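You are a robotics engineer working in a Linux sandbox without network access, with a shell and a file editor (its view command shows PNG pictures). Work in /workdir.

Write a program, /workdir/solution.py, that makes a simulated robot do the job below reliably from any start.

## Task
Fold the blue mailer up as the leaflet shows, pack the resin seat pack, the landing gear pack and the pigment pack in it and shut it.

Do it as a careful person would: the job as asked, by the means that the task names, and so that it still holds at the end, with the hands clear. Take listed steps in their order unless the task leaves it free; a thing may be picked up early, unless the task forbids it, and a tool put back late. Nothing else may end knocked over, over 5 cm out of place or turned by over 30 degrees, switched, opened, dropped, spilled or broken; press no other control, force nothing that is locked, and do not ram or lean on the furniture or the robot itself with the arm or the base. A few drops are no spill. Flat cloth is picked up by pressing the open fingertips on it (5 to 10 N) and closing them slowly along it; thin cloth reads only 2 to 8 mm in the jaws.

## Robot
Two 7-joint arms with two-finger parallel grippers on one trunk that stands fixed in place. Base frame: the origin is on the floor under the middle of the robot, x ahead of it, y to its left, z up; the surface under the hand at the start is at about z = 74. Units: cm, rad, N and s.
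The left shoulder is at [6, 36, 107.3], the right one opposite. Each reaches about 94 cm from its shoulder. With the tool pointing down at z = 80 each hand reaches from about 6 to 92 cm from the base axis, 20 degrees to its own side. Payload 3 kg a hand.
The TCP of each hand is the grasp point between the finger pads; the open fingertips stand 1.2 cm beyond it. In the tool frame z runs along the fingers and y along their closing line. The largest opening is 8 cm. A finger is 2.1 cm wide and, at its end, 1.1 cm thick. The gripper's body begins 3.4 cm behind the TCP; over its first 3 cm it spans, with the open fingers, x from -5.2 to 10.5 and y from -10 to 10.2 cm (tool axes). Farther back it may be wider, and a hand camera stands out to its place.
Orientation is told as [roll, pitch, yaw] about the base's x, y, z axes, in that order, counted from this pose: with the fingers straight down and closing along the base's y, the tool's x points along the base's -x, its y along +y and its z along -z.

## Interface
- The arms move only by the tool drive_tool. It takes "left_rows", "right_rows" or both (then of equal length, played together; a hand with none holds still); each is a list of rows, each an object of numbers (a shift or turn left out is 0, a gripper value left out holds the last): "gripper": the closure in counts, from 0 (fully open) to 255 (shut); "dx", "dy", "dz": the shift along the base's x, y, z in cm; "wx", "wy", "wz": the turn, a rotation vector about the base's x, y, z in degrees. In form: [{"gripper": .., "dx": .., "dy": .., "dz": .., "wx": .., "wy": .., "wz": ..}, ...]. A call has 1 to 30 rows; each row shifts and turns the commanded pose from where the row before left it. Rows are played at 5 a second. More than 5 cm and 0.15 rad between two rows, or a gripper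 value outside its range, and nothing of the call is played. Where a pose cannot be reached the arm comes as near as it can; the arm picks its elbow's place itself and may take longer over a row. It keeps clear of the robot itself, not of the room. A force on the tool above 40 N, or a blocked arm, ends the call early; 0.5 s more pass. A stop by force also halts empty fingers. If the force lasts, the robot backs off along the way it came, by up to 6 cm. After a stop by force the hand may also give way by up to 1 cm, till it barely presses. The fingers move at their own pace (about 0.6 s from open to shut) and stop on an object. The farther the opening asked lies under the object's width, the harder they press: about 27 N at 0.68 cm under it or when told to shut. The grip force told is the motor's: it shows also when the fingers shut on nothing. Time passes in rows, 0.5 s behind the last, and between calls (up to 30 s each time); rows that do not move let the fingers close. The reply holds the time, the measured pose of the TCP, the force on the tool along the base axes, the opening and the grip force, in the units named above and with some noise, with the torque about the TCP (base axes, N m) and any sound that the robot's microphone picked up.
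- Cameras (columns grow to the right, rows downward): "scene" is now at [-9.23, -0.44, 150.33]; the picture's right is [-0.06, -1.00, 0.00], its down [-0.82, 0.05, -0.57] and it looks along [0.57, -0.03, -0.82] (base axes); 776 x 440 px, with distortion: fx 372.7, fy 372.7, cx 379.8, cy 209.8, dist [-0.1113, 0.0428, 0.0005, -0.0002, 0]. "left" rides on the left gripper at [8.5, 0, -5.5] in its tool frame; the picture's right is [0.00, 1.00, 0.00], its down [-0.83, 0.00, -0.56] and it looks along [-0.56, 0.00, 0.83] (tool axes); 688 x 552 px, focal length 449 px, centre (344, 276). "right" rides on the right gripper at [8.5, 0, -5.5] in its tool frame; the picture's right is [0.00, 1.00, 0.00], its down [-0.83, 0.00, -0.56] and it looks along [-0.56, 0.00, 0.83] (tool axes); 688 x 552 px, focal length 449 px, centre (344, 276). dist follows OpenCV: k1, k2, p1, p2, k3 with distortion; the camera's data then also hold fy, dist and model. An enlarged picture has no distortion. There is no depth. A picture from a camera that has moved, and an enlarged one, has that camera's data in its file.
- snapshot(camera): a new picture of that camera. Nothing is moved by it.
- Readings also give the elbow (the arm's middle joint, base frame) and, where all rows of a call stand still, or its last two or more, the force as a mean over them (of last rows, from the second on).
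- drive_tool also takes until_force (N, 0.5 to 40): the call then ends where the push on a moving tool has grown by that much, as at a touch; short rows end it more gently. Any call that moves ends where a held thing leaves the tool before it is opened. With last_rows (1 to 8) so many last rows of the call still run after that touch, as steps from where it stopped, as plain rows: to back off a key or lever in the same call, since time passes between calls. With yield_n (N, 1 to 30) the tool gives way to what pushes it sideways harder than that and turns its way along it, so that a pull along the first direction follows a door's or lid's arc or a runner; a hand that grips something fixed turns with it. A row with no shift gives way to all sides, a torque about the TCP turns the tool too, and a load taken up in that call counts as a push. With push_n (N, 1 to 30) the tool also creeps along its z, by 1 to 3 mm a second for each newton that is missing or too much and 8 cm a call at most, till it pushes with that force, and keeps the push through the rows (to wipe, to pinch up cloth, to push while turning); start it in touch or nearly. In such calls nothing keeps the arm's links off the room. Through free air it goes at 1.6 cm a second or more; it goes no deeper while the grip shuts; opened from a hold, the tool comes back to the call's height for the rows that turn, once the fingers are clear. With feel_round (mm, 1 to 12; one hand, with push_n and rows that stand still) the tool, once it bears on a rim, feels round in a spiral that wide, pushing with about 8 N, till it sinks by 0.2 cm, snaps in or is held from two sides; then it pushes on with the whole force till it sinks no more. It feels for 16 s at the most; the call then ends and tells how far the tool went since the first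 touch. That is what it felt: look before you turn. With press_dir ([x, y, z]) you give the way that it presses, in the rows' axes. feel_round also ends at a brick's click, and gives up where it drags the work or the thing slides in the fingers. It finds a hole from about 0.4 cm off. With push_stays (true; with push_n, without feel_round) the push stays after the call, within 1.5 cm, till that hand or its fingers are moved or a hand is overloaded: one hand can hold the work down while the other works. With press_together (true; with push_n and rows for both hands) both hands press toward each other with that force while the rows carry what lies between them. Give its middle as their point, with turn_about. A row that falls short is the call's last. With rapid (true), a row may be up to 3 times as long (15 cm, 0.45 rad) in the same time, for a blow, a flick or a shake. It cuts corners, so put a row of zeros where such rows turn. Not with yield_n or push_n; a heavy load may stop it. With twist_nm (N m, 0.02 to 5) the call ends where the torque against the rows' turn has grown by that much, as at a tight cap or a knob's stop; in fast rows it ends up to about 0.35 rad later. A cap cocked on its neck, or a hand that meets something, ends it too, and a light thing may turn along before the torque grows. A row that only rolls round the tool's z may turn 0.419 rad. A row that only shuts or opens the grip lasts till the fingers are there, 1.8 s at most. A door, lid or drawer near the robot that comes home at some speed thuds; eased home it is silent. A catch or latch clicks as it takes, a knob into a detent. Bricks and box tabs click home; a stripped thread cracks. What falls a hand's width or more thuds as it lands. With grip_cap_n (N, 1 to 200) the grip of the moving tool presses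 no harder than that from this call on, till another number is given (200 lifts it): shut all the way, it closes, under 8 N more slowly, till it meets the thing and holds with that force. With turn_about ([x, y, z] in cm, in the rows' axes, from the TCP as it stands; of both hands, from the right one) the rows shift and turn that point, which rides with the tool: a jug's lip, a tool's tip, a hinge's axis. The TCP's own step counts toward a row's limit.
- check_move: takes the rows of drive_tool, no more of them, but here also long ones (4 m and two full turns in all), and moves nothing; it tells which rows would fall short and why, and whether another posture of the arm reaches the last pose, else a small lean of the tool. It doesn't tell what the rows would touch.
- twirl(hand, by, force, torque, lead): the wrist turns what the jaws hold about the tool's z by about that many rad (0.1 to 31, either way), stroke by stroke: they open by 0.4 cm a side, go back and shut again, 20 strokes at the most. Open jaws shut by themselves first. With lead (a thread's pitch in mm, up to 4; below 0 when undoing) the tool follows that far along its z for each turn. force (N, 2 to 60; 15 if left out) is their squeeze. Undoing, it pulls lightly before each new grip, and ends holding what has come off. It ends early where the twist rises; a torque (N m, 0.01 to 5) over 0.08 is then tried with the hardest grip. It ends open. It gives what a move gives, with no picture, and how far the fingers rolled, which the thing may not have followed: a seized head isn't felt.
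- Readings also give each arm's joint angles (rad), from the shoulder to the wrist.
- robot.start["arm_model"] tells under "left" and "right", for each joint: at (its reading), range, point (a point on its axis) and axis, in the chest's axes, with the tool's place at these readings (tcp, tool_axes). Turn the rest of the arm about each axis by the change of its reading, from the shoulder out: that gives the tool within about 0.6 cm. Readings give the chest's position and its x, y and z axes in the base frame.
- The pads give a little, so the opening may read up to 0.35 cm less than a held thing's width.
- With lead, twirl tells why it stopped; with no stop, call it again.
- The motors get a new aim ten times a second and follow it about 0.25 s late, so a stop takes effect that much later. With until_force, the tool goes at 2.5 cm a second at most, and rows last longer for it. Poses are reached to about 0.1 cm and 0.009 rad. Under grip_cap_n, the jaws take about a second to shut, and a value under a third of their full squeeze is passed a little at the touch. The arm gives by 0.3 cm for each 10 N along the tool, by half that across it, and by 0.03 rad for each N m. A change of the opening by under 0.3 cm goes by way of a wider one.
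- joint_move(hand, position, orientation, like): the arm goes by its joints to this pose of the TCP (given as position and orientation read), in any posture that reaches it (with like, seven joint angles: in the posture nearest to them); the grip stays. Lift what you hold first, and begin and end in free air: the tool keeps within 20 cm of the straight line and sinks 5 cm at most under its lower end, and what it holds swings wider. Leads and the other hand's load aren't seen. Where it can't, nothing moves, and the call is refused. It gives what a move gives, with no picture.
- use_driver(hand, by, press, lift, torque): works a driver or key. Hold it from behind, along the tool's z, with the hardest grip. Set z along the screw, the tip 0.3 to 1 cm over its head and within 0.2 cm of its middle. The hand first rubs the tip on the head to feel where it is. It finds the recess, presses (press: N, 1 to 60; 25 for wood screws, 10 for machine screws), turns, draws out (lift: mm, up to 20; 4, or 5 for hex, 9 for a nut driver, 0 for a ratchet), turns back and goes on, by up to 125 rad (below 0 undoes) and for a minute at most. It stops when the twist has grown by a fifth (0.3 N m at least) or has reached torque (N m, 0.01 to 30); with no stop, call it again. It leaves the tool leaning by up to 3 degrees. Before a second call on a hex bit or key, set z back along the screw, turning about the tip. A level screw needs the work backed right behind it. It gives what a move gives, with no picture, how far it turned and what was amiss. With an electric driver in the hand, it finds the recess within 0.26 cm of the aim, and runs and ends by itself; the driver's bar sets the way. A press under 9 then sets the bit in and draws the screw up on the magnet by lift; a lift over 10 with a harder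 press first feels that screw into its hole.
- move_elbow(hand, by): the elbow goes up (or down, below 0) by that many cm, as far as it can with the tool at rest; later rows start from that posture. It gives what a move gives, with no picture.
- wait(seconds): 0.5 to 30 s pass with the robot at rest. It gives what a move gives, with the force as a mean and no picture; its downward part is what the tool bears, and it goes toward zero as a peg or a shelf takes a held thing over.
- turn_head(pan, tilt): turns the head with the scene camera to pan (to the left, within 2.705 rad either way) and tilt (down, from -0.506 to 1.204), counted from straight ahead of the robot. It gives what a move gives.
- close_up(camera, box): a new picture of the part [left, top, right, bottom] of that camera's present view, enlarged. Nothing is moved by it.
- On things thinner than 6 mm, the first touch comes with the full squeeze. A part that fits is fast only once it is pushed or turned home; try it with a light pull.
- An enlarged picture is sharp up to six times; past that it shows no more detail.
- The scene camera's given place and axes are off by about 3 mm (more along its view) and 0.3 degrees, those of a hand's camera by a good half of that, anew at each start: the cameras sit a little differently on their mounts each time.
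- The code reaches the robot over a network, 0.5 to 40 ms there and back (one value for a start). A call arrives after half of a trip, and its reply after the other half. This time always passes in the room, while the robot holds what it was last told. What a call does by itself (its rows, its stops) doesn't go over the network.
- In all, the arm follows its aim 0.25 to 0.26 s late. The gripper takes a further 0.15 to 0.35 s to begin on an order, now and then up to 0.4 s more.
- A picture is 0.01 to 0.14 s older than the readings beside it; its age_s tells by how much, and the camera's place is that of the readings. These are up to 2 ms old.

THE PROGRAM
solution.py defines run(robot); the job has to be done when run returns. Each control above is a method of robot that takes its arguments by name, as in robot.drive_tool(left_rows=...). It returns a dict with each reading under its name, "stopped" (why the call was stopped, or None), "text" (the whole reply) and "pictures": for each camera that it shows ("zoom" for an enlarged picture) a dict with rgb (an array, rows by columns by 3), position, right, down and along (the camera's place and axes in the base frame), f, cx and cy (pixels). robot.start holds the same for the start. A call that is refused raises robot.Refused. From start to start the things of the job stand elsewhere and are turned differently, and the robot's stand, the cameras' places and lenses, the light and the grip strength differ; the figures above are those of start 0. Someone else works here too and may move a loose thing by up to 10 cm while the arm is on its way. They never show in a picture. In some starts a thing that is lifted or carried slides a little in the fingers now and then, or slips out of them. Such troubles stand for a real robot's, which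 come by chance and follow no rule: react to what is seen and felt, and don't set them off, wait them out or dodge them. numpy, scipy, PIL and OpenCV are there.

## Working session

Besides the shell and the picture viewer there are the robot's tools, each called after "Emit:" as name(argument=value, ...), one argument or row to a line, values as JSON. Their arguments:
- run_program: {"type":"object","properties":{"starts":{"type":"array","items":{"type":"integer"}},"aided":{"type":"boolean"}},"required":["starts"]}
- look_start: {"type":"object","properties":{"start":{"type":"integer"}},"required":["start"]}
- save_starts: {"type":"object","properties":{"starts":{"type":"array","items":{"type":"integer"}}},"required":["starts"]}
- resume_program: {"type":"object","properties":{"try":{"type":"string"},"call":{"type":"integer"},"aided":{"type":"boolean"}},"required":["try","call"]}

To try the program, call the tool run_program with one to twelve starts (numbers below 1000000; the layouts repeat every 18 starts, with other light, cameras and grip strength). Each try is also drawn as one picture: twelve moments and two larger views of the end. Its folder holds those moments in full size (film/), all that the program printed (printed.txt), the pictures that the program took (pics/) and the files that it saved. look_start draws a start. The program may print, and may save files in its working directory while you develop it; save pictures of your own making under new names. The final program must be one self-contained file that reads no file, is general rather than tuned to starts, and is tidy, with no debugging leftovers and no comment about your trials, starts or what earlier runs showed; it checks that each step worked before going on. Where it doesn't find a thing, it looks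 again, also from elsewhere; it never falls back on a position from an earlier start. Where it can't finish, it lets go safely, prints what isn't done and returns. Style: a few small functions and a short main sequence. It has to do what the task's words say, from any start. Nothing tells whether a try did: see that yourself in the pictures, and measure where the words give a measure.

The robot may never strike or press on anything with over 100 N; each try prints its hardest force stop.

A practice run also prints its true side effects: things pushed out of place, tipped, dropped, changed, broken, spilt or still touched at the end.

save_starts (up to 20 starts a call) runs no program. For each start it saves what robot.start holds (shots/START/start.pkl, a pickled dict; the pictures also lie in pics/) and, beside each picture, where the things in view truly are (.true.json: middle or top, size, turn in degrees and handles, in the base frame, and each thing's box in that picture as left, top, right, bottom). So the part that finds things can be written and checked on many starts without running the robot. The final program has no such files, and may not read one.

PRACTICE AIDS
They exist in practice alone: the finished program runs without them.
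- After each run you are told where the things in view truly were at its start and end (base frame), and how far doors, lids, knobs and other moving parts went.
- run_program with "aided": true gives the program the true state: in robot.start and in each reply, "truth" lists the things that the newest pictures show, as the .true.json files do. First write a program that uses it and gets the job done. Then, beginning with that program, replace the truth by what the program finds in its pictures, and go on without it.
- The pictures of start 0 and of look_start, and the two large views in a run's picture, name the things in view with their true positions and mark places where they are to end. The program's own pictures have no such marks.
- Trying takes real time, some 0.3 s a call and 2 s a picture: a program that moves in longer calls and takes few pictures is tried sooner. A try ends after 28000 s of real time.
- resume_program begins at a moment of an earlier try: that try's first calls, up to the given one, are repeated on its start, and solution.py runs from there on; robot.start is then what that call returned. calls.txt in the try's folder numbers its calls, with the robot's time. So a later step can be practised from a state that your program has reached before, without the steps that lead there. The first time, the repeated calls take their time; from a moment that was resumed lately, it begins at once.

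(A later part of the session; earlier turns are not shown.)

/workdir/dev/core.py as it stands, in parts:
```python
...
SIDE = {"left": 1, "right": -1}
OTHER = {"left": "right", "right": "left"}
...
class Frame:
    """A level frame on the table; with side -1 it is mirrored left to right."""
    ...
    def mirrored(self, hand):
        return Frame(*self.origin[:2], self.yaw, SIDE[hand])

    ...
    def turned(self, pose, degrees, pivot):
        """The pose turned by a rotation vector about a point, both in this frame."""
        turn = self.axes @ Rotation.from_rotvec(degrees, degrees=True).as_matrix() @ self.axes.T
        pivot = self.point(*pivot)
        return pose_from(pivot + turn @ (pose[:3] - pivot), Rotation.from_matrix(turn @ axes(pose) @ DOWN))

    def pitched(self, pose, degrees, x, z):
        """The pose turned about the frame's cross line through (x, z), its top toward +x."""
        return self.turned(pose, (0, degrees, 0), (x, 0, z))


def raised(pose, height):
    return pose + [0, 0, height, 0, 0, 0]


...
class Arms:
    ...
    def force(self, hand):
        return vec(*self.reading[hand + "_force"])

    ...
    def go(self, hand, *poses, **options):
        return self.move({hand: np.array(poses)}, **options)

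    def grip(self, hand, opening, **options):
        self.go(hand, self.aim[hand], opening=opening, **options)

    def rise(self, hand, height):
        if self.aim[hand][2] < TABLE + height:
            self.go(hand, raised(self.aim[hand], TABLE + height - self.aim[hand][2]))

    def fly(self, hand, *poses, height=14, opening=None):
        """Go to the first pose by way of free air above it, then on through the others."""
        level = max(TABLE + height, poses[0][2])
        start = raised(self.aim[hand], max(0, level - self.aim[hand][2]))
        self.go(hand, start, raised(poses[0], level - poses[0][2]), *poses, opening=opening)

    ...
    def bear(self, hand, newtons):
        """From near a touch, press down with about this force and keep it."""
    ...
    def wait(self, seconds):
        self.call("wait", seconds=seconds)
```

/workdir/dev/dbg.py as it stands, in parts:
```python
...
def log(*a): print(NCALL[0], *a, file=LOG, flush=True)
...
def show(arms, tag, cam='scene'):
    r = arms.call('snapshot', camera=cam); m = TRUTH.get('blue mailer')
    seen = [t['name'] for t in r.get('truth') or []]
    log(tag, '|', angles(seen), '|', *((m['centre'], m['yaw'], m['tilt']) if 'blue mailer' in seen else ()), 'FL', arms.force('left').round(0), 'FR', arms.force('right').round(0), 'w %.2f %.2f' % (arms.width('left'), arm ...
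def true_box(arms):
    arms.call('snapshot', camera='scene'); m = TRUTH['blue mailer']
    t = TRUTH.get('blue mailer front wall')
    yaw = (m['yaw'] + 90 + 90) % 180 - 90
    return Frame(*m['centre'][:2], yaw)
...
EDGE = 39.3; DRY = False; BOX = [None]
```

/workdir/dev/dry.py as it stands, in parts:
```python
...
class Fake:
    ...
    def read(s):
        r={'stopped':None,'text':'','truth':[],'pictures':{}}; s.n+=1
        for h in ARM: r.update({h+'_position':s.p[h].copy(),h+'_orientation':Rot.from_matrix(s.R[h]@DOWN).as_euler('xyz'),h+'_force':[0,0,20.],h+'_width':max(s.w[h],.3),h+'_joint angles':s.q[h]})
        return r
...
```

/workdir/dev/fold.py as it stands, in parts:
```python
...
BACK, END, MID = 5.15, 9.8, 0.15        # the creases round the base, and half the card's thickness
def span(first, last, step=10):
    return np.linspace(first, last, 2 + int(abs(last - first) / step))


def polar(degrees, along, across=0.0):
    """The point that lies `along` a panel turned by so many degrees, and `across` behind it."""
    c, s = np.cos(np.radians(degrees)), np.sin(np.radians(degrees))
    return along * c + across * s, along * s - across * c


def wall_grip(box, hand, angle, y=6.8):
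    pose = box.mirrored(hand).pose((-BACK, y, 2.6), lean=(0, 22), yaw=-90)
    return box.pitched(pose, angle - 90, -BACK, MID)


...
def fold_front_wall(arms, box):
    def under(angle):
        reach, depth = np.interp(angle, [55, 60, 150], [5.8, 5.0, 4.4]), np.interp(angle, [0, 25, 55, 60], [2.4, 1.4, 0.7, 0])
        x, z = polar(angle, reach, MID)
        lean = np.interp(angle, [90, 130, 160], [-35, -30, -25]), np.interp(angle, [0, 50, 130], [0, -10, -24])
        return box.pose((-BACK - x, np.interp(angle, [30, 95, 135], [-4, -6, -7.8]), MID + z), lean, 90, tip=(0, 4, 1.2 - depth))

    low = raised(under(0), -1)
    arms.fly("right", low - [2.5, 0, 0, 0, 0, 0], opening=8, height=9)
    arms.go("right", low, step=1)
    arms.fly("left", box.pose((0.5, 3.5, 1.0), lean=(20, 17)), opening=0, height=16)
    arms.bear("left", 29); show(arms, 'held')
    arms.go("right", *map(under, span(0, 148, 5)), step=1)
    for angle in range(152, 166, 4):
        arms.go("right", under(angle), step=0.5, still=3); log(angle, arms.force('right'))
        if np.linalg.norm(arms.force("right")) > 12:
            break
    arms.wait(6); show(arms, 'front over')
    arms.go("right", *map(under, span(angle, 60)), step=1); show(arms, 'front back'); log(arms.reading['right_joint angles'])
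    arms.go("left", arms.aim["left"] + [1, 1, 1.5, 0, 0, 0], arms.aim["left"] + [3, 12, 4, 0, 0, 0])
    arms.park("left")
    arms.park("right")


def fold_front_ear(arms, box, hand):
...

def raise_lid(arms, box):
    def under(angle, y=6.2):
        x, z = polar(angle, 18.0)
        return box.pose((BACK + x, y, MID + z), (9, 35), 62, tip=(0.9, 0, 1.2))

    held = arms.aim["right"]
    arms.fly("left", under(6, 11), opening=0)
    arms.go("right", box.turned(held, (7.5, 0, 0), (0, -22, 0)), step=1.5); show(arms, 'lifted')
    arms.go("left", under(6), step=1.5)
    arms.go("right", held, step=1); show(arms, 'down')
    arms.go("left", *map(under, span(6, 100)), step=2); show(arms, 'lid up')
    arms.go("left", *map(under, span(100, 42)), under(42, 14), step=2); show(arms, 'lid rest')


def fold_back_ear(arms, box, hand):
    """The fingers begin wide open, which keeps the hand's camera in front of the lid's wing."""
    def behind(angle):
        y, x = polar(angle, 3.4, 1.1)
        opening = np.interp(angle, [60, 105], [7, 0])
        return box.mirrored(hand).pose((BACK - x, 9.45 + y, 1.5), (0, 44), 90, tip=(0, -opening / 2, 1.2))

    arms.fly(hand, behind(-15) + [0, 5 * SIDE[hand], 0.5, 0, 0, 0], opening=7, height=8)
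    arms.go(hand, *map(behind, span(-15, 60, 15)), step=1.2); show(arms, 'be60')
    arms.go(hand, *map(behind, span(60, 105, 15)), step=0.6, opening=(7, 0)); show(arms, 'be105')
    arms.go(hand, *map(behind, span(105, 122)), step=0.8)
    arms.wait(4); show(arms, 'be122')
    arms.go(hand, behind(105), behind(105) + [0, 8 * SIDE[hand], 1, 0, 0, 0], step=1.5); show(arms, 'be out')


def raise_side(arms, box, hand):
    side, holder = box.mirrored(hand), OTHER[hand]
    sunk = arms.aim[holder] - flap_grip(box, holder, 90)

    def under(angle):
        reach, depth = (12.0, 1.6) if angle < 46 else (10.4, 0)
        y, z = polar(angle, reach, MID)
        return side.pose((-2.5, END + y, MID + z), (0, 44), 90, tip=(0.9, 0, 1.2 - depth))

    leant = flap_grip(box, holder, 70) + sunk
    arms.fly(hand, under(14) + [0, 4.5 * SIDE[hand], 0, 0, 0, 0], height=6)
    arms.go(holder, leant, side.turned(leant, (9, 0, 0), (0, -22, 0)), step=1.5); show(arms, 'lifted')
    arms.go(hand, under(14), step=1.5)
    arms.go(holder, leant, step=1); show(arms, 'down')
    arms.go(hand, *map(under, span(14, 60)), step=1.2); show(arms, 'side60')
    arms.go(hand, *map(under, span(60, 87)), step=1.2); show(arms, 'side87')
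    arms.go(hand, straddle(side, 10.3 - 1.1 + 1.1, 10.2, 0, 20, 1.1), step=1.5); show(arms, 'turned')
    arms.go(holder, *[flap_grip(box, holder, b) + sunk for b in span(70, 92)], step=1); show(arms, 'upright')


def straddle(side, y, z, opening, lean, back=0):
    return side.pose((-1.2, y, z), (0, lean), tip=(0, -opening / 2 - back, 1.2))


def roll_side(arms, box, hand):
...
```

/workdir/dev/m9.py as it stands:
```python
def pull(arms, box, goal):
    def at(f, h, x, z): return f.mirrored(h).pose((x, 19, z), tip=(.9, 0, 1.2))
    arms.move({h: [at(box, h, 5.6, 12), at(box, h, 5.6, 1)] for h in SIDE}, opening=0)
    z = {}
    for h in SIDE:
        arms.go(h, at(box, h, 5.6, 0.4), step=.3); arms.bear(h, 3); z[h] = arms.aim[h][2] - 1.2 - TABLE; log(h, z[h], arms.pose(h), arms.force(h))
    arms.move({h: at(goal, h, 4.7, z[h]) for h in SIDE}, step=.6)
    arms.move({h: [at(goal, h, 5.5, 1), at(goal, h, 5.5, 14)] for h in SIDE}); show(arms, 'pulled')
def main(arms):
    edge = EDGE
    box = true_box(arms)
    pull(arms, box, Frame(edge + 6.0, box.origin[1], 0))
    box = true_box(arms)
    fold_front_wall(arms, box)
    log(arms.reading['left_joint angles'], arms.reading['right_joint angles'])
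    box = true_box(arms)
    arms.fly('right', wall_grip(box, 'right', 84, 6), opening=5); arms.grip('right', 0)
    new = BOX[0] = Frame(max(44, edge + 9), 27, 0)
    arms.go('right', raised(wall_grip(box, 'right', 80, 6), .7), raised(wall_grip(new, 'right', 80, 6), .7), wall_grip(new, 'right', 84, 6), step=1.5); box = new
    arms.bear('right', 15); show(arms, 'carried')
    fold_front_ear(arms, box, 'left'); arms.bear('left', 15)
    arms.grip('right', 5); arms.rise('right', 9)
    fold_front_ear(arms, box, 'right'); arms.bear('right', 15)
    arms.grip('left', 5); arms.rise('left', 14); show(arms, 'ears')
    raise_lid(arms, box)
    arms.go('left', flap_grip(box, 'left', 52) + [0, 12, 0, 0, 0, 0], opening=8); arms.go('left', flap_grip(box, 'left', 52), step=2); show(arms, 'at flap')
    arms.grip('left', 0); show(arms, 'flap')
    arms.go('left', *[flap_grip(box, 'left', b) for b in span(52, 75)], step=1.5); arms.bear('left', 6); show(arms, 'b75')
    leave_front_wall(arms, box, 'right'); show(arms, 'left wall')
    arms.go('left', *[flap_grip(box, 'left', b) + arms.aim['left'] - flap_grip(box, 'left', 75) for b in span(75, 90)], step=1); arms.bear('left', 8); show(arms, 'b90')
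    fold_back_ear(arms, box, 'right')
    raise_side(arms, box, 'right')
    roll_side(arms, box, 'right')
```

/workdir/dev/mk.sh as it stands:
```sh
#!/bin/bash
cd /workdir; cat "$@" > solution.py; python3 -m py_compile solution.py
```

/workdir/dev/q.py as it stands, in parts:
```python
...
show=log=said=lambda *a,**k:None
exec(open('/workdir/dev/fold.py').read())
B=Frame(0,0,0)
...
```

```bash
cd /workdir; for r in 025 026 027 028 037 039 040; do echo "== $r"; cat runs/$r*/log.txt | cut -c1-150 | tail -13; done
```

```text
== 025
7 held | B=31 F=78 Lfe=-4 Rfe=-4 | [46.4, 15.6, 74.2] -89.0 0 FL [ 0.  0. -0.] FR [-5. -2. 22.] w 0.01 5.96
10 under | B=31 F=78 Rfe=-4 | [46.4, 15.6, 74.2] -89.0 0 FL [ 0. -0. -1.] FR [-5. -2. 22.] w 0.01 6.00
12 lid45 | B=49 F=78 Rfe=-4 | [46.4, 15.6, 74.3] -89.0 1 FL [ 0.  0. -1.] FR [-5. -3. 22.] w 0.01 6.00
14 lid70 | B=71 Rfe=-4 Ro=2 lid=5 | [46.4, 15.6, 74.5] -89.0 2 FL [ 0. -0. -0.] FR [-4. -2. 22.] w 0.01 6.00
16 lid90 | B=90 Rfe=-4 lid=6 | [46.3, 15.6, 74.9] -89.0 3 FL [ 1. -1. -0.] FR [-4. -3. 22.] w 0.01 6.00
18 lid110 | Lfe=-4 Rfe=-4 Ro=2 lid=7 | [46.3, 15.6, 74.9] -89.0 4 FL [ 2.  0. -0.] FR [-4. -3. 23.] w 0.01 6.00
20 lid130 | F=78 Lfe=-4 Rbe=-2 Rfe=-4 Ro=2 Rt=2 lid=6 | [46.3, 15.6, 75.2] -89.0 4 FL [0. 1. 0.] FR [-4. -2. 22.] w 0.01 6.00
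22 lid140 | F=78 Lfe=-4 Rbe=-5 Rfe=-4 Ro=4 lid=12 | [46.1, 15.6, 75.1] -89.0 5 FL [1. 2. 1.] FR [-4. -3. 22.] w 0.01 6.00
24 lid147 | F=77 Rbe=-8 Rfe=-5 Ro=5 lid=18 | [46.0, 15.6, 74.9] -88.0 5 FL [2. 4. 2.] FR [-4. -2. 22.] w 0.01 6.00
26 done | B=59 F=77 Rfe=-5 lid=4 | [46.1, 15.6, 74.2] -89.0 0 FL [ 0.  0. -1.] FR [-4. -2. 22.] w 0.01 6.00
== 026
5 pinched | B=61 F=90 Rfe=-18 Ro=2 lid=4 | [45.8, 15.7, 74.5] -89.0 2 FL [-0. -1.  0.] FR [1. 0. 8.] w 0.01 0.28
9 held | B=61 F=90 Rfe=-16 Ro=2 lid=4 | [45.7, 15.7, 74.3] -89.0 1 FL [-0.  0. -1.] FR [-1. -1. 18.] w 0.01 0.28
9 [-5.26 -6.48  3.53]
12 at | B=61 F=90 Lfe=-9 Rfe=-16 | [45.9, 15.3, 74.2] -90.0 0 FL [-1. 11.  3.] FR [ 2. -4. 15.] w 0.01 0.28
14 ear45 | B=61 F=90 Lfe=40 Rfe=-15 | [46.0, 15.3, 74.2] -90.0 0 FL [-2. -0.  0.] FR [ 1. -6. 16.] w 0.01 0.28
16 ear90 | B=61 F=90 Lfe=82 Rfe=-15 | [45.9, 15.4, 74.2] -90.0 0 FL [-1.  0. -0.] FR [ 0. -4. 17.] w 0.01 0.28
18 ear135 | B=62 F=90 Lbe=2 Lfe=130 Rfe=-14 | [45.9, 15.4, 74.1] -90.0 0 FL [1. 6. 2.] FR [-0. -3. 16.] w 0.01 0.28
20 out | B=62 F=90 Lfe=66 Rfe=-15 | [45.8, 15.5, 74.2] -89.0 0 FL [0. 1. 0.] FR [ 2. -2. 16.] w 0.01 0.28
23 at | F=90 Lfe=66 Rfe=-15 | [45.8, 15.5, 74.2] -89.0 0 FL [ 0. -0.  0.] FR [ 0. -1. 16.] w 0.01 0.28
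25 ear45 | F=90 Lbe=44 Lfe=66 Rfe=-15 | [45.7, 15.6, 74.2] -89.0 0 FL [ 0.  1. -1.] FR [ 0. -2. 16.] w 0.01 0.28
27 ear90 | F=90 Lbe=80 Lfe=66 Lw=7 Rfe=-14 | [45.9, 15.5, 74.3] -90.0 1 FL [1. 5. 0.] FR [-2. -4. 18.] w 0.01 0.28
29 ear125 | B=70 F=90 Lbe=115 Lfe=66 Lw=60 Rfe=-12 | [46.1, 15.3, 74.2] -91.0 0 FL [-0.  4.  1.] FR [ 1. -4. 16.] w 0.01 0.29
31 out | F=90 Lbe=58 Lfe=66 Lw=28 Rfe=-14 | [45.8, 15.5, 74.2] -90.0 0 FL [ 1.  0. -0.] FR [ 0. -4. 17.] w 0.01 0.28
== 027
10 side30 | B=70 F=89 Lbe=58 Li=13 Lo=10 Lt=26 Rfe=-13 | [45.7, 15.6, 74.2] -89.0 0 FL [ 1.  2. -1.] FR [-3. -3. 18.] w 0.01 0.27
12 side60 | B=70 F=90 Lbe=58 Lt=20 Lw=28 Rfe=-13 | [45.7, 15.6, 74.2] -89.0 0 FL [ 1. -0. -0.] FR [-0. -2. 17.] w 0.01 0.27
14 side88 | B=70 F=90 Lbe=58 Lt=20 Lw=28 Rfe=-13 | [45.7, 15.6, 74.2] -89.0 0 FL [ 0. -0.  1.] FR [-1. -1. 16.] w 0.01 0.27
16 turned | B=70 F=90 Lbe=58 Lt=20 Lw=28 Rfe=-13 | [45.7, 15.6, 74.2] -89.0 0 FL [ 0. -0.  0.] FR [-1. -1. 17.] w 0.01 0.27
18 opened | B=70 F=90 Lbe=58 Lt=20 Lw=28 Rfe=-13 | [45.7, 15.6, 74.2] -89.0 0 FL [-0. -0.  0.] FR [-1. -2. 17.] w 4.51 0.27
20 over110 | B=70 F=90 Lbe=58 Lt=20 Lw=28 Rfe=-13 | [45.7, 15.6, 74.2] -89.0 0 FL [ 0.  0. -0.] FR [-0. -1. 16.] w 4.51 0.27
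22 over135 | B=70 F=90 Lbe=58 Lt=20 Lw=28 Rfe=-13 | [45.7, 15.6, 74.2] -89.0 0 FL [-0.  0. -0.] FR [ 0. -2. 16.] w 4.51 0.27
24 over160 | B=70 F=90 Lbe=58 Lt=20 Lw=28 Rfe=-13 | [45.7, 15.6, 74.2] -89.0 0 FL [ 0. -0.  0.] FR [-1.  0. 17.] w 4.51 0.27
26 roll6.2 | B=70 F=90 Lbe=58 Lt=20 Lw=28 Rfe=-13 | [45.7, 15.6, 74.2] -89.0 0 FL [-0.  0.  0.] FR [-0. -0. 17.] w 4.51 0.27
28 roll4.5 | B=70 F=90 Lbe=58 Lt=20 Lw=28 Rfe=-13 | [45.7, 15.7, 74.2] -89.0 0 FL [0. 1. 4.] FR [ 0. -1. 17.] w 3.98 0.27
30 roll2.8 | B=70 F=92 Lbe=58 Lt=20 Lw=28 Rfe=-13 | [45.7, 15.7, 74.2] -89.0 0 FL [-1. -1. 23.] FR [ 5.  0. 16.] w 3.21 0.28
31 FAILED a move was stopped: stopped in row 3 (left hand): the force on the tool passed its limit at 40 N (the readings are from after the stop); the
31 ["left joints allow a turn about the tool's z of: [4.712, -2.269]", 'stops so far: 1, the hardest at 40 N', 'stopped in row 3 (left hand): the forc
== 028
3 leant | B=71 F=71 Lbe=58 Lfe=66 Lw=28 Rfe=-14 lid=3 | [45.7, 15.6, 74.2] -89.0 0 FL [-2.  1. -0.] FR [ 1. -1. 14.] w 0.01 0.27
4 FAILED a move was stopped: stopped in row 6 (left hand): the force on the tool passed its limit at 40 N (the readings are from after the stop); the 
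4 ["left joints allow a turn about the tool's z of: [4.014, -1.92]", 'stops so far: 1, the hardest at 40 N', 'stopped in row 6 (left hand): the force 
== 037
8 left -0.09900000000000375 [57.48 36.11 75.21 -0.1  -0.13  7.1 ] [ 2.2 -0.2  2.2]
10 right 0.0 [62.02 -1.75 75.2   0.01 -0.11  6.88] [-0.1 -0.3  2.1]
13 pulled |  | [45.1, 16.8, 74.2] -90.0 0 FL [ 1.  0. -0.] FR [ 1.  0. -2.] w 0.01 0.00
21 held |  | [45.2, 16.8, 74.1] -90.0 0 FL [-4.  4. 23.] FR [ 1. -0.  0.] w 0.01 7.98
24 front over | F=139 Lfe=-8 Rfe=-8 | [45.8, 16.5, 74.1] -86.0 0 FL [ 5. -3. 20.] FR [-3.  0.  9.] w 0.01 7.96
26 front back | F=82 | [45.8, 16.5, 74.1] -86.0 0 FL [ 5. -3. 19.] FR [-1. -1. -1.] w 0.01 7.94
27 FAILED the right hand fell short of its pose [-0.  -0.1 -1.9 -0.1  0.  -0. ]
27 ['right hand out of reach, approached as far as the arm can: row 1 (row 1: the arm would meet the other arm; short by 1.9 cm and 0.0 rad)', "right 
== 039
19 held |  | [45.2, 16.6, 74.1] -90.0 0 FL [-9.  4. 27.] FR [-0. -0. -1.] w 0.01 8.00
22 front over | F=136 Lfe=-3 Rfe=-3 | [45.9, 16.4, 74.1] -86.0 0 FL [ 4. -2. 22.] FR [-3. -0.  8.] w 0.01 7.99
24 front back | F=80 | [45.9, 16.4, 74.1] -86.0 0 FL [ 4. -2. 23.] FR [0. 0. 1.] w 0.01 8.00
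29 ear150 | F=117 Rfe=2 | [46.7, 16.9, 74.1] -79.0 0 FL [ 4.  7. 21.] FR [-1. -1.  0.] w 0.01 4.97
33 ear pinched | F=90 Rfe=2 | [46.7, 16.9, 74.1] -78.0 0 FL [ 3.  6. 23.] FR [-1. -0. -0.] w 0.01 0.00
41 carried | F=79 Rfe=2 | [50.6, 20.8, 74.1] -82.0 0 FL [-1. -1. -0.] FR [-2. -3. 13.] w 0.01 0.00
44 ear150 | F=79 Rfe=2 | [50.6, 20.9, 74.1] -82.0 0 FL [0. 0. 0.] FR [-2. -3. 13.] w 5.04 0.00
48 ear pinched | F=79 Lfe=2 Rfe=2 | [50.5, 21.0, 74.1] -81.0 0 FL [6. 3. 2.] FR [-5. -5. 14.] w 0.31 0.00
51 ears | F=80 Rfe=2 | [50.5, 21.0, 74.2] -81.0 0 FL [ 0. -0.  0.] FR [-4. -1. 13.] w 5.05 0.00
54 lifted | F=78 Rfe=2 | [50.6, 20.9, 74.2] -81.0 0 FL [-0.  0.  0.] FR [-0. -1. -0.] w 0.00 0.00
57 down | F=80 Rfe=2 | [50.6, 21.0, 74.2] -81.0 0 FL [-1.  0.  0.] FR [-2. -1. 12.] w 0.00 0.00
59 lid up | F=80 Rfe=2 | [50.6, 21.0, 74.2] -81.0 0 FL [ 1.  0. -0.] FR [-2. -0. 12.] w 0.00 0.00
61 lid rest | F=80 Rfe=2 | [50.7, 21.0, 74.2] -81.0 0 FL [ 0. -0.  1.] FR [-3. -1. 11.] w 0.00 0.00
== 040
6 left -0.11549999999999727 [57.54 36.16 75.2  -0.1  -0.13  6.99] [ 0.4 -0.3  2.7]
11 right -0.17489999999999384 [62.06 -1.62 75.2  -0.01  0.11  7.22] [1.2 0.  1.9]
14 pulled |  | [45.2, 16.6, 74.1] -90.0 0 FL [ 0. -0.  0.] FR [0. 0. 0.] w 0.01 0.00
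22 held |  | [45.2, 16.6, 74.1] -90.0 0 FL [-5.  3. 23.] FR [ 0. -1. -1.] w 0.01 7.96
24 front 148 | F=136 Lfe=-2 Rfe=-2 | [45.8, 16.3, 74.1] -86.0 0 FL [ 5. -3. 20.] FR [-2.  0.  8.] w 0.01 7.98
25 152 [-6.7 -4.4  9.7]
26 FAILED a move was stopped: stopped in row 3 (left hand): the force on the tool passed its limit at 40 N (the readings are from after the stop) (han
26 ["right joints allow a turn about the tool's z of: [1.222, -0.873]", 'stops so far: 1, the hardest at 40 N', 'stopped in row 3 (left hand): the for
```

```bash
cd /workdir; python3 - <<'E'
s=open('dev/fold.py').read()
a=s.index('def raise_lid'); b=s.index('def fold_back_ear')
s=s[:a]+'''def raise_lid(arms, box):
    """Rock the blank over the table's edge, slip a finger under the flap and lift."""
    def under(angle, y=6.8):
        x, z = polar(angle, 17.6)
        return box.pose((BACK + x, y, MID + z), (9, 37), 66, tip=(0.9, 0, 1.2))

    arms.fly("right", box.pose((-5.35, -2, 0.9), yaw=90), opening=8)
    arms.bear("right", 26)
    held = arms.aim["right"]
    arms.fly("left", under(6, 11), opening=0); show(arms, 'held')
    arms.go("right", box.pitched(raised(held, 0.45), -11, -6, 0), step=1); show(arms, 'rocked')
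    arms.go("left", under(6), step=1.5); show(arms, 'under')
    arms.go("right", held, step=1); show(arms, 'down')
    arms.go("left", *map(under, span(6, 72)), step=2); show(arms, 'lid up')
    arms.go("left", *map(under, span(72, 22)), under(22, 14), step=2); show(arms, 'lid rest')
    arms.rise("left", 24)
    arms.rise("right", 6)


def press_on(arms, hand, path, seconds):
    """Follow the poses till the card pushes back hard, stay, and tell how many were taken."""
    for count, pose in enumerate(path, 1):
        arms.go(hand, pose, step=0.4, still=3, touch=True); log(count, arms.force(hand))
        if np.linalg.norm(arms.force(hand)) > 12:
            break
    arms.wait(seconds)
    return count


def fold_back_wall(arms, box):
    def behind(angle, reach=19.0):
        reach, depth = (20.85, 2) if angle < 80 else (reach, 0)
        x, z = polar(angle, reach, MID)
        return box.pose((BACK + x, 0, MID + z), (np.interp(angle, [60, 120], [0, 22]), 6), tip=(0.9, 0, 1.2 - depth))

    arms.fly("right", box.pose((0, -19.3, 1.6), (0, -18), 90), opening=6.4)
    arms.bear("right", 28)
    arms.fly("left", behind(18) + [2, 0, 0, 0, 0, 0], opening=0, height=22); show(arms, 'behind')
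    arms.go("left", *map(behind, span(18, 132)), step=2); show(arms, 'back132')
    arms.go("left", behind(132, 4.8), step=2); show(arms, 'slid')
    press_on(arms, "left", [behind(angle, 4.8) for angle in range(138, 164, 4)], 15); show(arms, 'pressed')
    arms.go("left", *[behind(angle, 4.8) for angle in span(135, 112)], behind(112, 19), *map(behind, span(112, 70)), step=1.5); show(arms, 'back rest')
    arms.rise("left", 26)
    arms.rise("right", 14)


'''+s[b:]
s=s.replace('''    for angle in range(152, 166, 4):
        arms.go("right", under(angle), step=0.5, still=3); log(angle, arms.force('right'))
        if np.linalg.norm(arms.force("right")) > 12:
            break
    arms.wait(6); show(arms, 'front over')
    arms.go("right", *map(under, span(angle, 60)), step=1)''','''    press_on(arms, "right", map(under, range(152, 166, 4)), 10); show(arms, 'front over')
    arms.go("right", *map(under, span(148, 60)), step=1)''')
a=s.index('def raise_side'); b=s.index('def straddle')
s=s[:a]+'''def raise_side(arms, box, hand):
    side, holder = box.mirrored(hand), OTHER[hand]

    def under(angle):
        reach, depth = (12.0, 1.6) if angle < 46 else (10.4, 0)
        y, z = polar(angle, reach, MID)
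        return side.pose((-2.8, END + y, MID + z), (0, 44), 90, tip=(0.9, 0, 1.2 - depth))

    held = arms.aim[holder]
    leant = box.pitched(held, -12, -BACK, MID)
    arms.fly(hand, under(14) + [0, 4.5 * SIDE[hand], 0, 0, 0, 0], height=6)
    arms.go(holder, leant, side.turned(leant, (9, 0, 0), (0, -22, 0)), step=1.5); show(arms, 'lifted')
    arms.go(hand, under(14), step=1.5)
    arms.go(holder, leant, step=1); show(arms, 'down')
    arms.go(hand, *map(under, span(14, 60)), step=1.2); show(arms, 'side60')
    arms.go(hand, *map(under, span(60, 87)), step=1.2); show(arms, 'side87')
    arms.go(hand, straddle(side, 10.3, 10.2, 0, 20, 1.1), step=1.5); show(arms, 'turned')
    arms.go(holder, box.pitched(held, 6, -BACK, MID), step=1); show(arms, 'upright')


'''+s[b:]
s=s.replace("side.pose((-1.2, y, z)","side.pose((-0.5, y, z)")
open('dev/fold.py','w').write(s)
s=open('dev/m9.py').read()
a=s.index('def main')
s=s[:a]+'''def main(arms):
    edge = EDGE
    box = true_box(arms)
    pull(arms, box, Frame(edge + 6.0, box.origin[1], 0))
    raise_lid(arms, true_box(arms))
    fold_front_wall(arms, true_box(arms))
    box = true_box(arms)
    arms.fly('right', wall_grip(box, 'right', 84, 6), opening=5); arms.grip('right', 0)
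    new = BOX[0] = Frame(max(45, edge + 8), 27, 0)
    arms.go('right', raised(wall_grip(box, 'right', 80, 6), .7), raised(wall_grip(new, 'right', 80, 6), .7), wall_grip(new, 'right', 84, 6), step=1.5)
    arms.grip('right', 5); arms.rise('right', 14); show(arms, 'carried')
    fold_back_wall(arms, true_box(arms))
    box = true_box(arms)
    arms.fly('right', wall_grip(box, 'right', 84, 6), opening=5); arms.grip('right', 0); arms.bear('right', 15)
    fold_front_ear(arms, box, 'left'); arms.bear('left', 15)
    arms.grip('right', 5); arms.rise('right', 9)
    fold_front_ear(arms, box, 'right'); arms.bear('right', 15)
    arms.grip('left', 5); arms.rise('left', 14); show(arms, 'ears')
    box = true_box(arms)
    fold_back_ear(arms, box, 'left')
    raise_side(arms, box, 'left')
    roll_side(arms, box, 'left')
'''
open('dev/m9.py','w').write(s)
E
dev/mk.sh dev/core.py dev/dbg.py dev/fold.py dev/m9.py; python3 dev/dry.py | grep -v "front_wall.*rtable" | tail -30; grep -n "" solution.py | sed -n '300,345p' | cut -c1-90 | grep -n "arms\." | head -0
```

```text
main:417/raise_lid:317 arm 2.4 aa;
main:418/fold_front_wall:283 hh 0.9 body/fm; arm 2.9 larm;
main:427/fold_front_ear:295 lj 0.1 j4;
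main:434/roll_side:402 arm 1.2 aa;
main:434/roll_side:402 arm 1.0 aa;
main:434/roll_side:402 arm 1.3 aa;
main:434/roll_side:403 arm 1.5 aa;
main:434/roll_side:404 arm 1.5 aa;
calls 93 time 170
```

Emit:
run_program(
  starts=[13],
  aided=true,
)

```text
start 13: the program ran to its end; ended at 120 s after 71 calls; force stops 1, the hardest at 48 N; side effects: mailer front is still touched; picture: runs/054_start13/film.png
truly, at the start (base frame, cm): blue mailer middle [53.3, 16.5, 74.1], turned -83.0 degrees; resin seat pack middle [51.8, -32.4, 75.2], turned 169.0 degrees; blue mailer inside top [53.7, 16.5, 74.3], turned -83.0 degrees; landing gear pack middle [52.7, -25.3, 75.2], turned 172.0 degrees; pigment pack middle [53.7, -18.2, 75.2], turned 175.0 degrees; spares tray middle [52.7, -25.3, 74.4], turned 172.0 degrees; blue mailer left outer wall middle [51.7, 29.1, 74.1], turned to -0.0 degrees (shut 90.0, open 0.0); blue mailer front wall middle [45.4, 15.4, 74.1], turned to 0.0 degrees (shut 90.0, open 0.0); blue mailer left front ear middle [44.0, 27.1, 74.1], turned to -0.0 degrees (shut 90.0, open 0.0); blue mailer left wall top middle [51.3, 32.3, 74.1], turned to -0.0 degrees (shut 90.0, open 0.0); blue mailer left back ear middle [59.7, 29.1, 74.1], turned to 0.0 degrees (shut 90.0, open 0.0); blue mailer back wall middle [61.3, 17.5, 74.1], turned to -0.0 degrees (shut 90.0, open 0.0); blue mailer left inner wall middle [50.9, 35.5, 74.1], turned to -0.0 degrees (shut 90.0, open 0.0); blue mailer right inner wall middle [55.8, -2.5, 74.1], turned to -0.0 degrees (shut 90.0, open 0.0); blue mailer right front ear middle [47.0, 3.8, 74.1], turned to -0.0 degrees (shut 90.0, open 0.0); blue mailer right outer wall middle [55.0, 3.8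, 74.1], turned to -0.0 degrees (shut 90.0, open 0.0)
truly, at the end (base frame, cm): blue mailer middle [48.3, 17.3, 74.3], turned -84.0 degrees; resin seat pack middle [51.8, -32.4, 75.2], turned 169.0 degrees; blue mailer inside top [48.7, 17.3, 74.5], turned -84.0 degrees; landing gear pack middle [52.7, -25.3, 75.2], turned 172.0 degrees; pigment pack middle [53.7, -18.2, 75.2], turned 175.0 degrees; blue mailer front wall middle [43.1, 16.7, 77.4], turned to 84.9 degrees (shut 90.0, open 0.0); blue mailer right front ear middle [44.1, 5.0, 77.2], turned to -6.1 degrees (shut 90.0, open 0.0); blue mailer right outer wall middle [49.8, 4.6, 74.3], turned to 0.5 degrees (shut 90.0, open 0.0); blue mailer right wall top middle [50.1, 1.4, 74.4], turned to -0.0 degrees (shut 90.0, open 0.0); blue mailer right inner wall middle [50.5, -1.7, 74.4], turned to 0.0 degrees (shut 90.0, open 0.0); blue mailer back wall middle [56.1, 18.1, 75.4], turned to 26.6 degrees (shut 90.0, open 0.0); blue mailer right back ear middle [57.2, 6.5, 75.3], turned to 0.1 degrees (shut 90.0, open 0.0); blue mailer left front ear middle [41.5, 28.3, 77.2], turned to -6.1 degrees (shut 90.0, open 0.0); blue mailer left outer wall middle [46.9, 30.0, 74.3], turned to 0.1 degrees (shut 90.0, open 0.0); blue mailer lid middle [63.2, 18.9, 78.6], turned to -0.2 degrees (shut 90.0, open 0.0); blue mailer right lid wing middle [64.4, 8.2, 78.7], turned to 0.1 degrees (shut 90.0, open 0.0)
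truly, parts that move: blue mailer left outer wall turns from 90 (shut) to 0 (open) degrees: -0 at the start, -0.1 to 0.1 on the way, 0.1 at the end; blue mailer front wall turns from 90 (shut) to 0 (open) degrees: 0 at the start, -8.3 to 142.7 on the way, 84.9 at the end; blue mailer left front ear turns from 90 (shut) to 0 (open) degrees: -0 at the start, -17.8 to 0.2 on the way, -6.1 at the end; blue mailer left wall top turns from 90 (shut) to 0 (open) degrees: -0 at the start, -0 to -0 on the way, -0 at the end; blue mailer left back ear turns from 90 (shut) to 0 (open) degrees: 0 at the start, 0 to 0 on the way, 0 at the end; blue mailer back wall turns from 90 (shut) to 0 (open) degrees: -0 at the start, -0.5 to 70.3 on the way, 26.6 at the end; blue mailer left inner wall turns from 90 (shut) to 0 (open) degrees: -0 at the start, -0 to -0 on the way, 0 at the end; blue mailer right inner wall turns from 90 (shut) to 0 (open) degrees: -0 at the start, -0 to -0 on the way, 0 at the end
```

```bash
cd /workdir; d=$(ls -d runs/*|tail -1); echo $d; cat $d/log.txt | tail -n +3 | cut -c1-330
```

```text
runs/054_start13
23 pulled |  | [45.1, 16.7, 74.2] -90.0 0 FL [-0.  1. -0.] FR [ 0.  0. -0.] w 0.01 0.00
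34 held | F=-3 | [45.0, 16.8, 74.2] -90.0 0 FL [-0. -1.  0.] FR [-4. -6. 22.] w 0.01 7.93
36 rocked | F=-8 | [45.0, 16.8, 74.8] -90.0 6 FL [0. 0. 0.] FR [-2.  2.  5.] w 0.01 8.02
38 under | F=-8 | [44.9, 16.5, 74.8] -92.0 7 FL [ 3.  3. -0.] FR [-3. -0.  5.] w 0.01 8.02
40 down | B=7 F=-3 lid=5 | [44.9, 16.5, 74.2] -92.0 0 FL [ 3.  2. -1.] FR [-8. -8. 24.] w 0.01 7.89
42 lid up | B=70 F=-3 lid=9 | [45.0, 16.5, 74.2] -92.0 0 FL [ 2.  2. -1.] FR [-5. -6. 24.] w 0.01 7.90
44 lid rest | B=30 F=-3 | [45.1, 16.5, 74.2] -92.0 0 FL [ 0. -0.  0.] FR [-5. -6. 23.] w 0.01 7.90
55 held | B=29 | [45.1, 16.5, 74.1] -92.0 0 FL [-8. -1. 30.] FR [-2. -0. -3.] w 0.01 8.01
58 1 [-3.5  0.7 12.1]
60 front over | B=29 F=143 Lfe=-18 Rfe=-18 | [45.5, 16.4, 74.1] -91.0 0 FL [-2. -3. 28.] FR [-2.  2. 10.] w 0.01 7.96
62 front back | B=29 F=85 Lfe=-6 Rfe=-6 | [45.5, 16.4, 74.1] -91.0 0 FL [-1. -2. 28.] FR [-0. -0.  0.] w 0.01 7.98
62 [0.955, 0.482, -0.01, 2.166, -1.681, 0.374, 1.002]
71 FAILED a move was stopped: stopped in row 20 (right hand): the force on the tool passed its limit at 48 N (the readings are from after the stop); the commanded pose is now the measured one
71 ["right joints allow a turn about the tool's z of: [3.84, -3.84]", 'stops so far: 1, the hardest at 48 N', 'stopped in row 20 (right hand): the force on the tool passed its limit at 48 N (the readings are from after the stop); the commanded pose is now the measured one'] [0.086, -0.251, -0.442, 2.463, -0.131, 0.915, -0.265] [
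```

```bash
cd /workdir; d=$(ls -d runs/*|tail -1); echo $d; tail -1 $d/log.txt | cut -c330-800; sed -n 60,72p $d/calls.txt; grep -n "def true_box" -A5 dev/dbg.py; ls $d/pics | tail -4; ls $d/film
```

```text
runs/054_start13
[0.618, 0.55, 0.309, 2.302, 0.162, -0.093, -0.895] [ 47.99  52.01 101.96   0.23   0.23  -0.11] [ 41.29  11.06  80.84  -8.64 -22.83  90.65] [-0.4 -0.1 -0.6] [-0.4  0.3  0.2]
60 98.0 s snapshot
61 101.2 s drive_tool
62 101.2 s snapshot
63 102.9 s drive_tool
64 105.0 s drive_tool
65 106.8 s drive_tool
66 108.3 s joint_move
67 110.2 s drive_tool
68 113.2 s drive_tool
69 114.9 s joint_move
70 114.9 s snapshot
71 119.7 s drive_tool
29:def true_box(arms):
30-    arms.call('snapshot', camera='scene'); m = TRUTH['blue mailer']
31-    t = TRUTH.get('blue mailer front wall')
32-    yaw = (m['yaw'] + 90 + 90) % 180 - 90
33-    return Frame(*m['centre'][:2], yaw)
34-def guarded(fn, robot):
074_scene.json
074_scene.png
084_scene.json
084_scene.png
00_0s.png
01_11s.png
02_22s.png
03_32s.png
04_51s.png
05_52s.png
06_58s.png
07_66s.png
08_79s.png
09_98s.png
10_107s.png
11_120s.png
```

View /workdir/runs/054_start13/film.png

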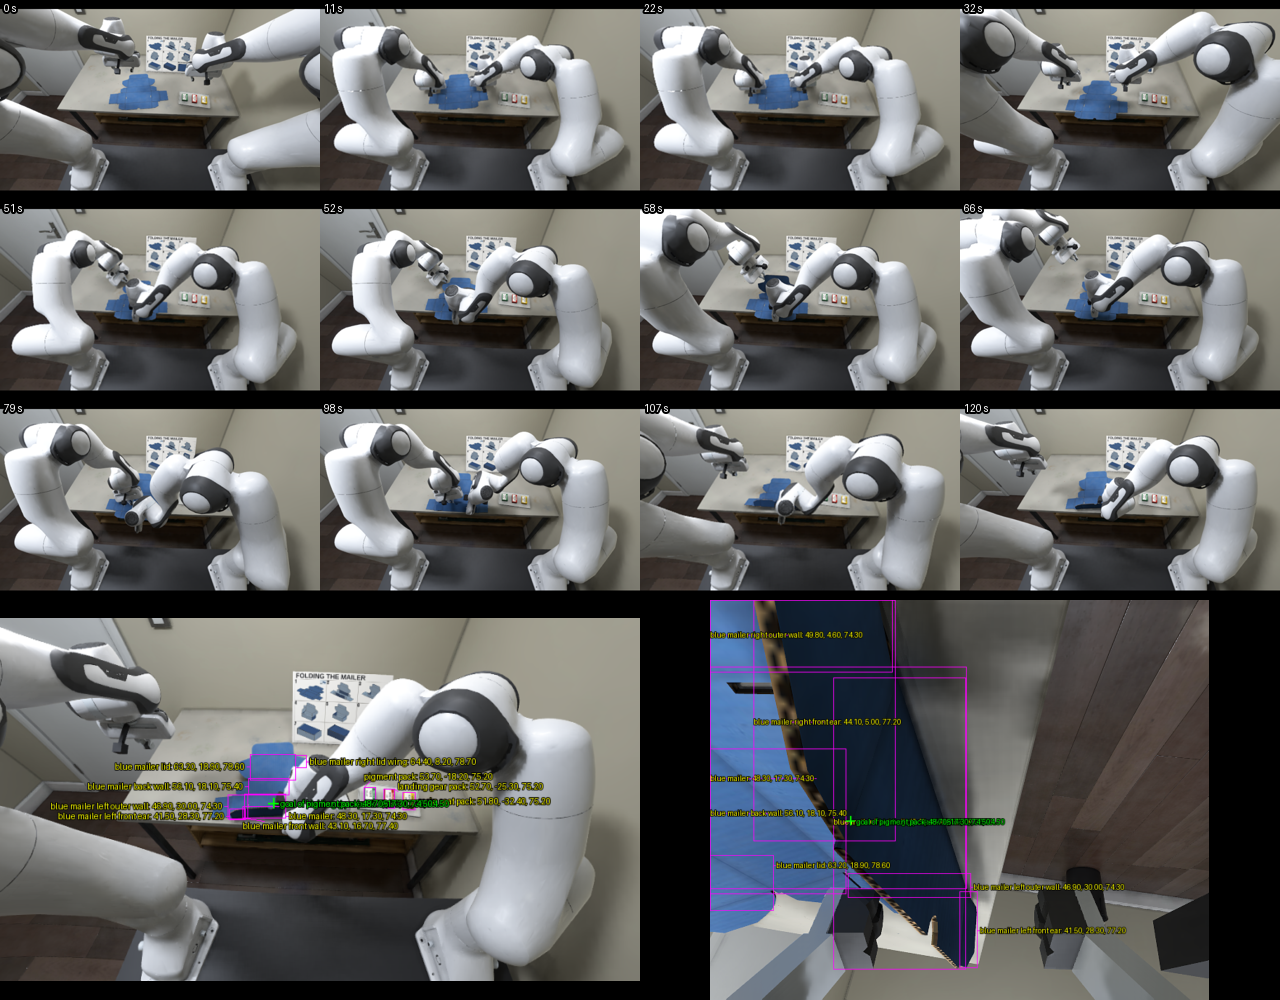

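```bash
cd /workdir; python3 - <<'E'
from PIL import Image
d='runs/054_start13/'
ims=[Image.open(d+f).convert('RGB') for f in ('pics/074_scene.png','film/10_107s.png','pics/084_scene.png','film/11_120s.png')]
o=Image.new('RGB',(1200,800))
for i,m in enumerate(ims):
    m=m.resize((776,440)); o.paste(m.crop((220,140,460,300)).resize((600,400),Image.LANCZOS),(i%2*600,i//2*400))
o.save('pics/s.png')
E
```

```text
(no output)
```

View /workdir/pics/s.png

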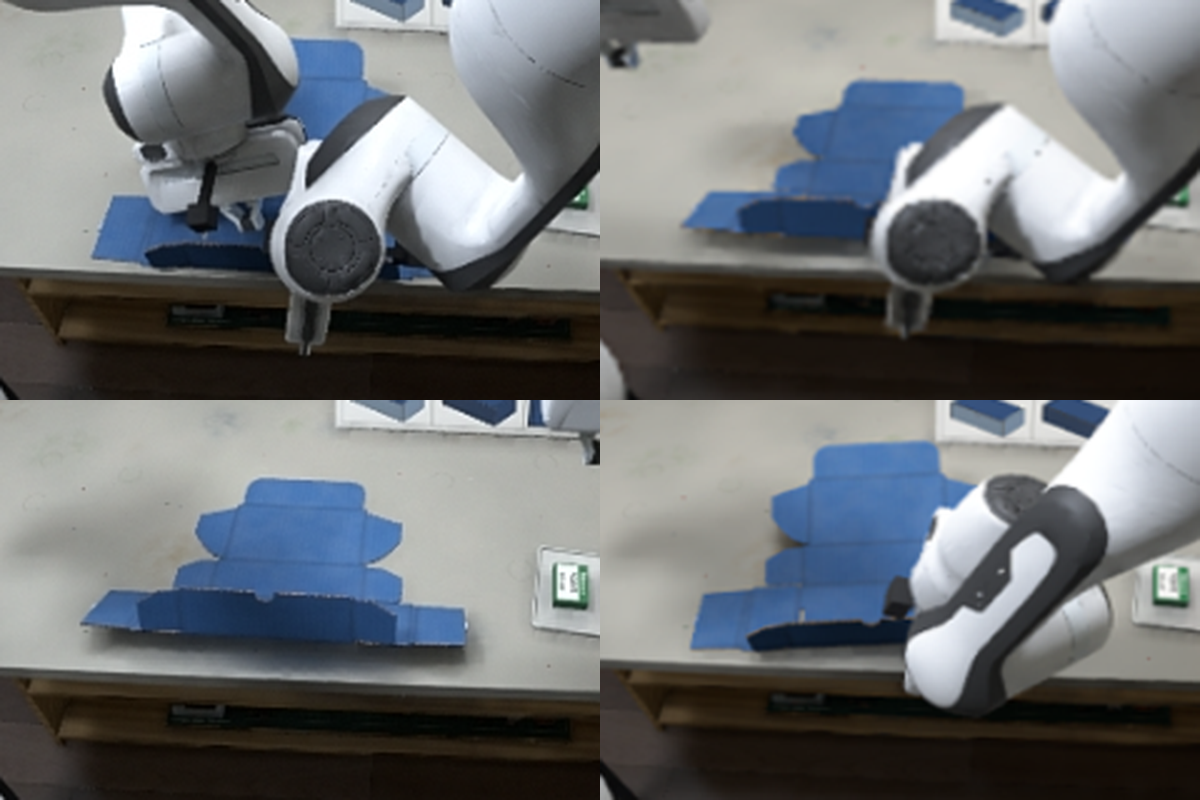

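```bash
cd /workdir; python3 - <<'E'
s=open('dev/fold.py').read()
s=s.replace('box.pose((-5.35, -2, 0.9), yaw=90), opening=8)','box.pose((-6.1, -3, 0.9), yaw=90), opening=6.6)')
s=s.replace('raised(held, 0.45), -11, -6, 0)','raised(held, 0.65), -14, -6, 0)')
s=s.replace('under(6, 11)','under(8, 11)').replace('under(6), step','under(8), step').replace('span(6, 72)), step=2);','span(8, 90)), step=2); arms.wait(6);').replace('span(72, 22)), under(22, 14)','span(90, 33)), under(33, 14)')
s=s.replace("behind(18) + [2","behind(26) + [2").replace("span(18, 132)","span(26, 132)")
open('dev/fold.py','w').write(s)
E
dev/mk.sh dev/core.py dev/dbg.py dev/fold.py dev/m9.py; python3 dev/dry.py | grep -v "front_wall.*rtable" | tail -30
```

```text
main:418/fold_front_wall:283 hh 0.9 body/fm; arm 2.9 larm;
main:427/fold_front_ear:295 lj 0.1 j4;
main:434/roll_side:402 arm 1.2 aa;
main:434/roll_side:402 arm 1.0 aa;
main:434/roll_side:402 arm 1.3 aa;
main:434/roll_side:403 arm 1.5 aa;
main:434/roll_side:404 arm 1.5 aa;
calls 94 time 170
```

Emit:
run_program(
  starts=[13],
  aided=true,
)

```text
start 13: the program ran to its end; ended at 267 s after 149 calls; force stops 1, the hardest at 40 N; side effects: mailer left dust is still touched; mailer left back ear is still touched; picture: runs/055_start13/film.png
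truly, at the start (base frame, cm): blue mailer middle [53.3, 16.5, 74.1], turned -83.0 degrees; resin seat pack middle [51.8, -32.4, 75.2], turned 169.0 degrees; blue mailer inside top [53.7, 16.5, 74.3], turned -83.0 degrees; landing gear pack middle [52.7, -25.3, 75.2], turned 172.0 degrees; pigment pack middle [53.7, -18.2, 75.2], turned 175.0 degrees; spares tray middle [52.7, -25.3, 74.4], turned 172.0 degrees; blue mailer left outer wall middle [51.7, 29.1, 74.1], turned to -0.0 degrees (shut 90.0, open 0.0); blue mailer front wall middle [45.4, 15.4, 74.1], turned to 0.0 degrees (shut 90.0, open 0.0); blue mailer left front ear middle [44.0, 27.1, 74.1], turned to -0.0 degrees (shut 90.0, open 0.0); blue mailer left wall top middle [51.3, 32.3, 74.1], turned to -0.0 degrees (shut 90.0, open 0.0); blue mailer left back ear middle [59.7, 29.1, 74.1], turned to 0.0 degrees (shut 90.0, open 0.0); blue mailer back wall middle [61.3, 17.5, 74.1], turned to -0.0 degrees (shut 90.0, open 0.0); blue mailer left inner wall middle [50.9, 35.5, 74.1], turned to -0.0 degrees (shut 90.0, open 0.0); blue mailer right inner wall middle [55.8, -2.5, 74.1], turned to -0.0 degrees (shut 90.0, open 0.0); blue mailer right front ear middle [47.0, 3.8, 74.1], turned to -0.0 degrees (shut 90.0, open 0.0); blue mailer right outer wall middle [55.0, 3.8, 74.1], turned to -0.0 degrees (shut 90.0, open 0.0)
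truly, at the end (base frame, cm): blue mailer middle [51.3, 41.9, 74.2], turned -66.0 degrees; resin seat pack middle [51.8, -32.4, 75.2], turned 169.0 degrees; blue mailer inside top [51.6, 42.0, 74.4], turned -66.0 degrees; landing gear pack middle [52.7, -25.3, 75.2], turned 172.0 degrees; pigment pack middle [53.7, -18.2, 75.2], turned 175.0 degrees; blue mailer left back ear middle [51.9, 54.9, 76.9], turned to -16.0 degrees (shut 90.0, open 0.0); blue mailer left outer wall middle [46.1, 53.6, 74.2], turned to 0.7 degrees (shut 90.0, open 0.0); blue mailer left lid wing middle [47.2, 51.9, 81.1], turned to -1.2 degrees (shut 90.0, open 0.0); blue mailer left wall top middle [44.8, 56.5, 74.2], turned to -0.3 degrees (shut 90.0, open 0.0); blue mailer left inner wall middle [43.6, 59.4, 74.2], turned to -0.3 degrees (shut 90.0, open 0.0); blue mailer back wall middle [56.0, 44.0, 77.1], turned to 89.8 degrees (shut 90.0, open 0.0); blue mailer right front ear middle [51.0, 29.0, 77.0], turned to 1.9 degrees (shut 90.0, open 0.0); blue mailer left front ear middle [40.2, 48.0, 76.6], turned to -76.5 degrees (shut 90.0, open 0.0); blue mailer lid middle [51.5, 42.0, 81.1], turned to 77.8 degrees (shut 90.0, open 0.0); blue mailer front wall middle [46.2, 39.7, 77.1], turned to 83.0 degrees (shut 90.0, open 0.0); blue mailer right wall top middle [57.7, 27.2, 74.3], turned to 0.8 degrees (shut 90.0, open 0.0)
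truly, parts that move: blue mailer left outer wall turns from 90 (shut) to 0 (open) degrees: -0 at the start, -1.9 to 1.2 on the way, 0.7 at the end; blue mailer front wall turns from 90 (shut) to 0 (open) degrees: 0 at the start, -7 to 145.5 on the way, 83 at the end; blue mailer left front ear turns from 90 (shut) to 0 (open) degrees: -0 at the start, -140 to 0.2 on the way, -76.5 at the end; blue mailer left wall top turns from 90 (shut) to 0 (open) degrees: -0 at the start, -1 to -0 on the way, -0.3 at the end; blue mailer left back ear turns from 90 (shut) to 0 (open) degrees: 0 at the start, -27.8 to 0 on the way, -16 at the end; blue mailer back wall turns from 90 (shut) to 0 (open) degrees: -0 at the start, -0.5 to 148.1 on the way, 89.8 at the end; blue mailer left inner wall turns from 90 (shut) to 0 (open) degrees: -0 at the start, -0.6 to -0 on the way, -0.3 at the end; blue mailer right inner wall turns from 90 (shut) to 0 (open) degrees: -0 at the start, -0 to 0.9 on the way, 0.9 at the end
```

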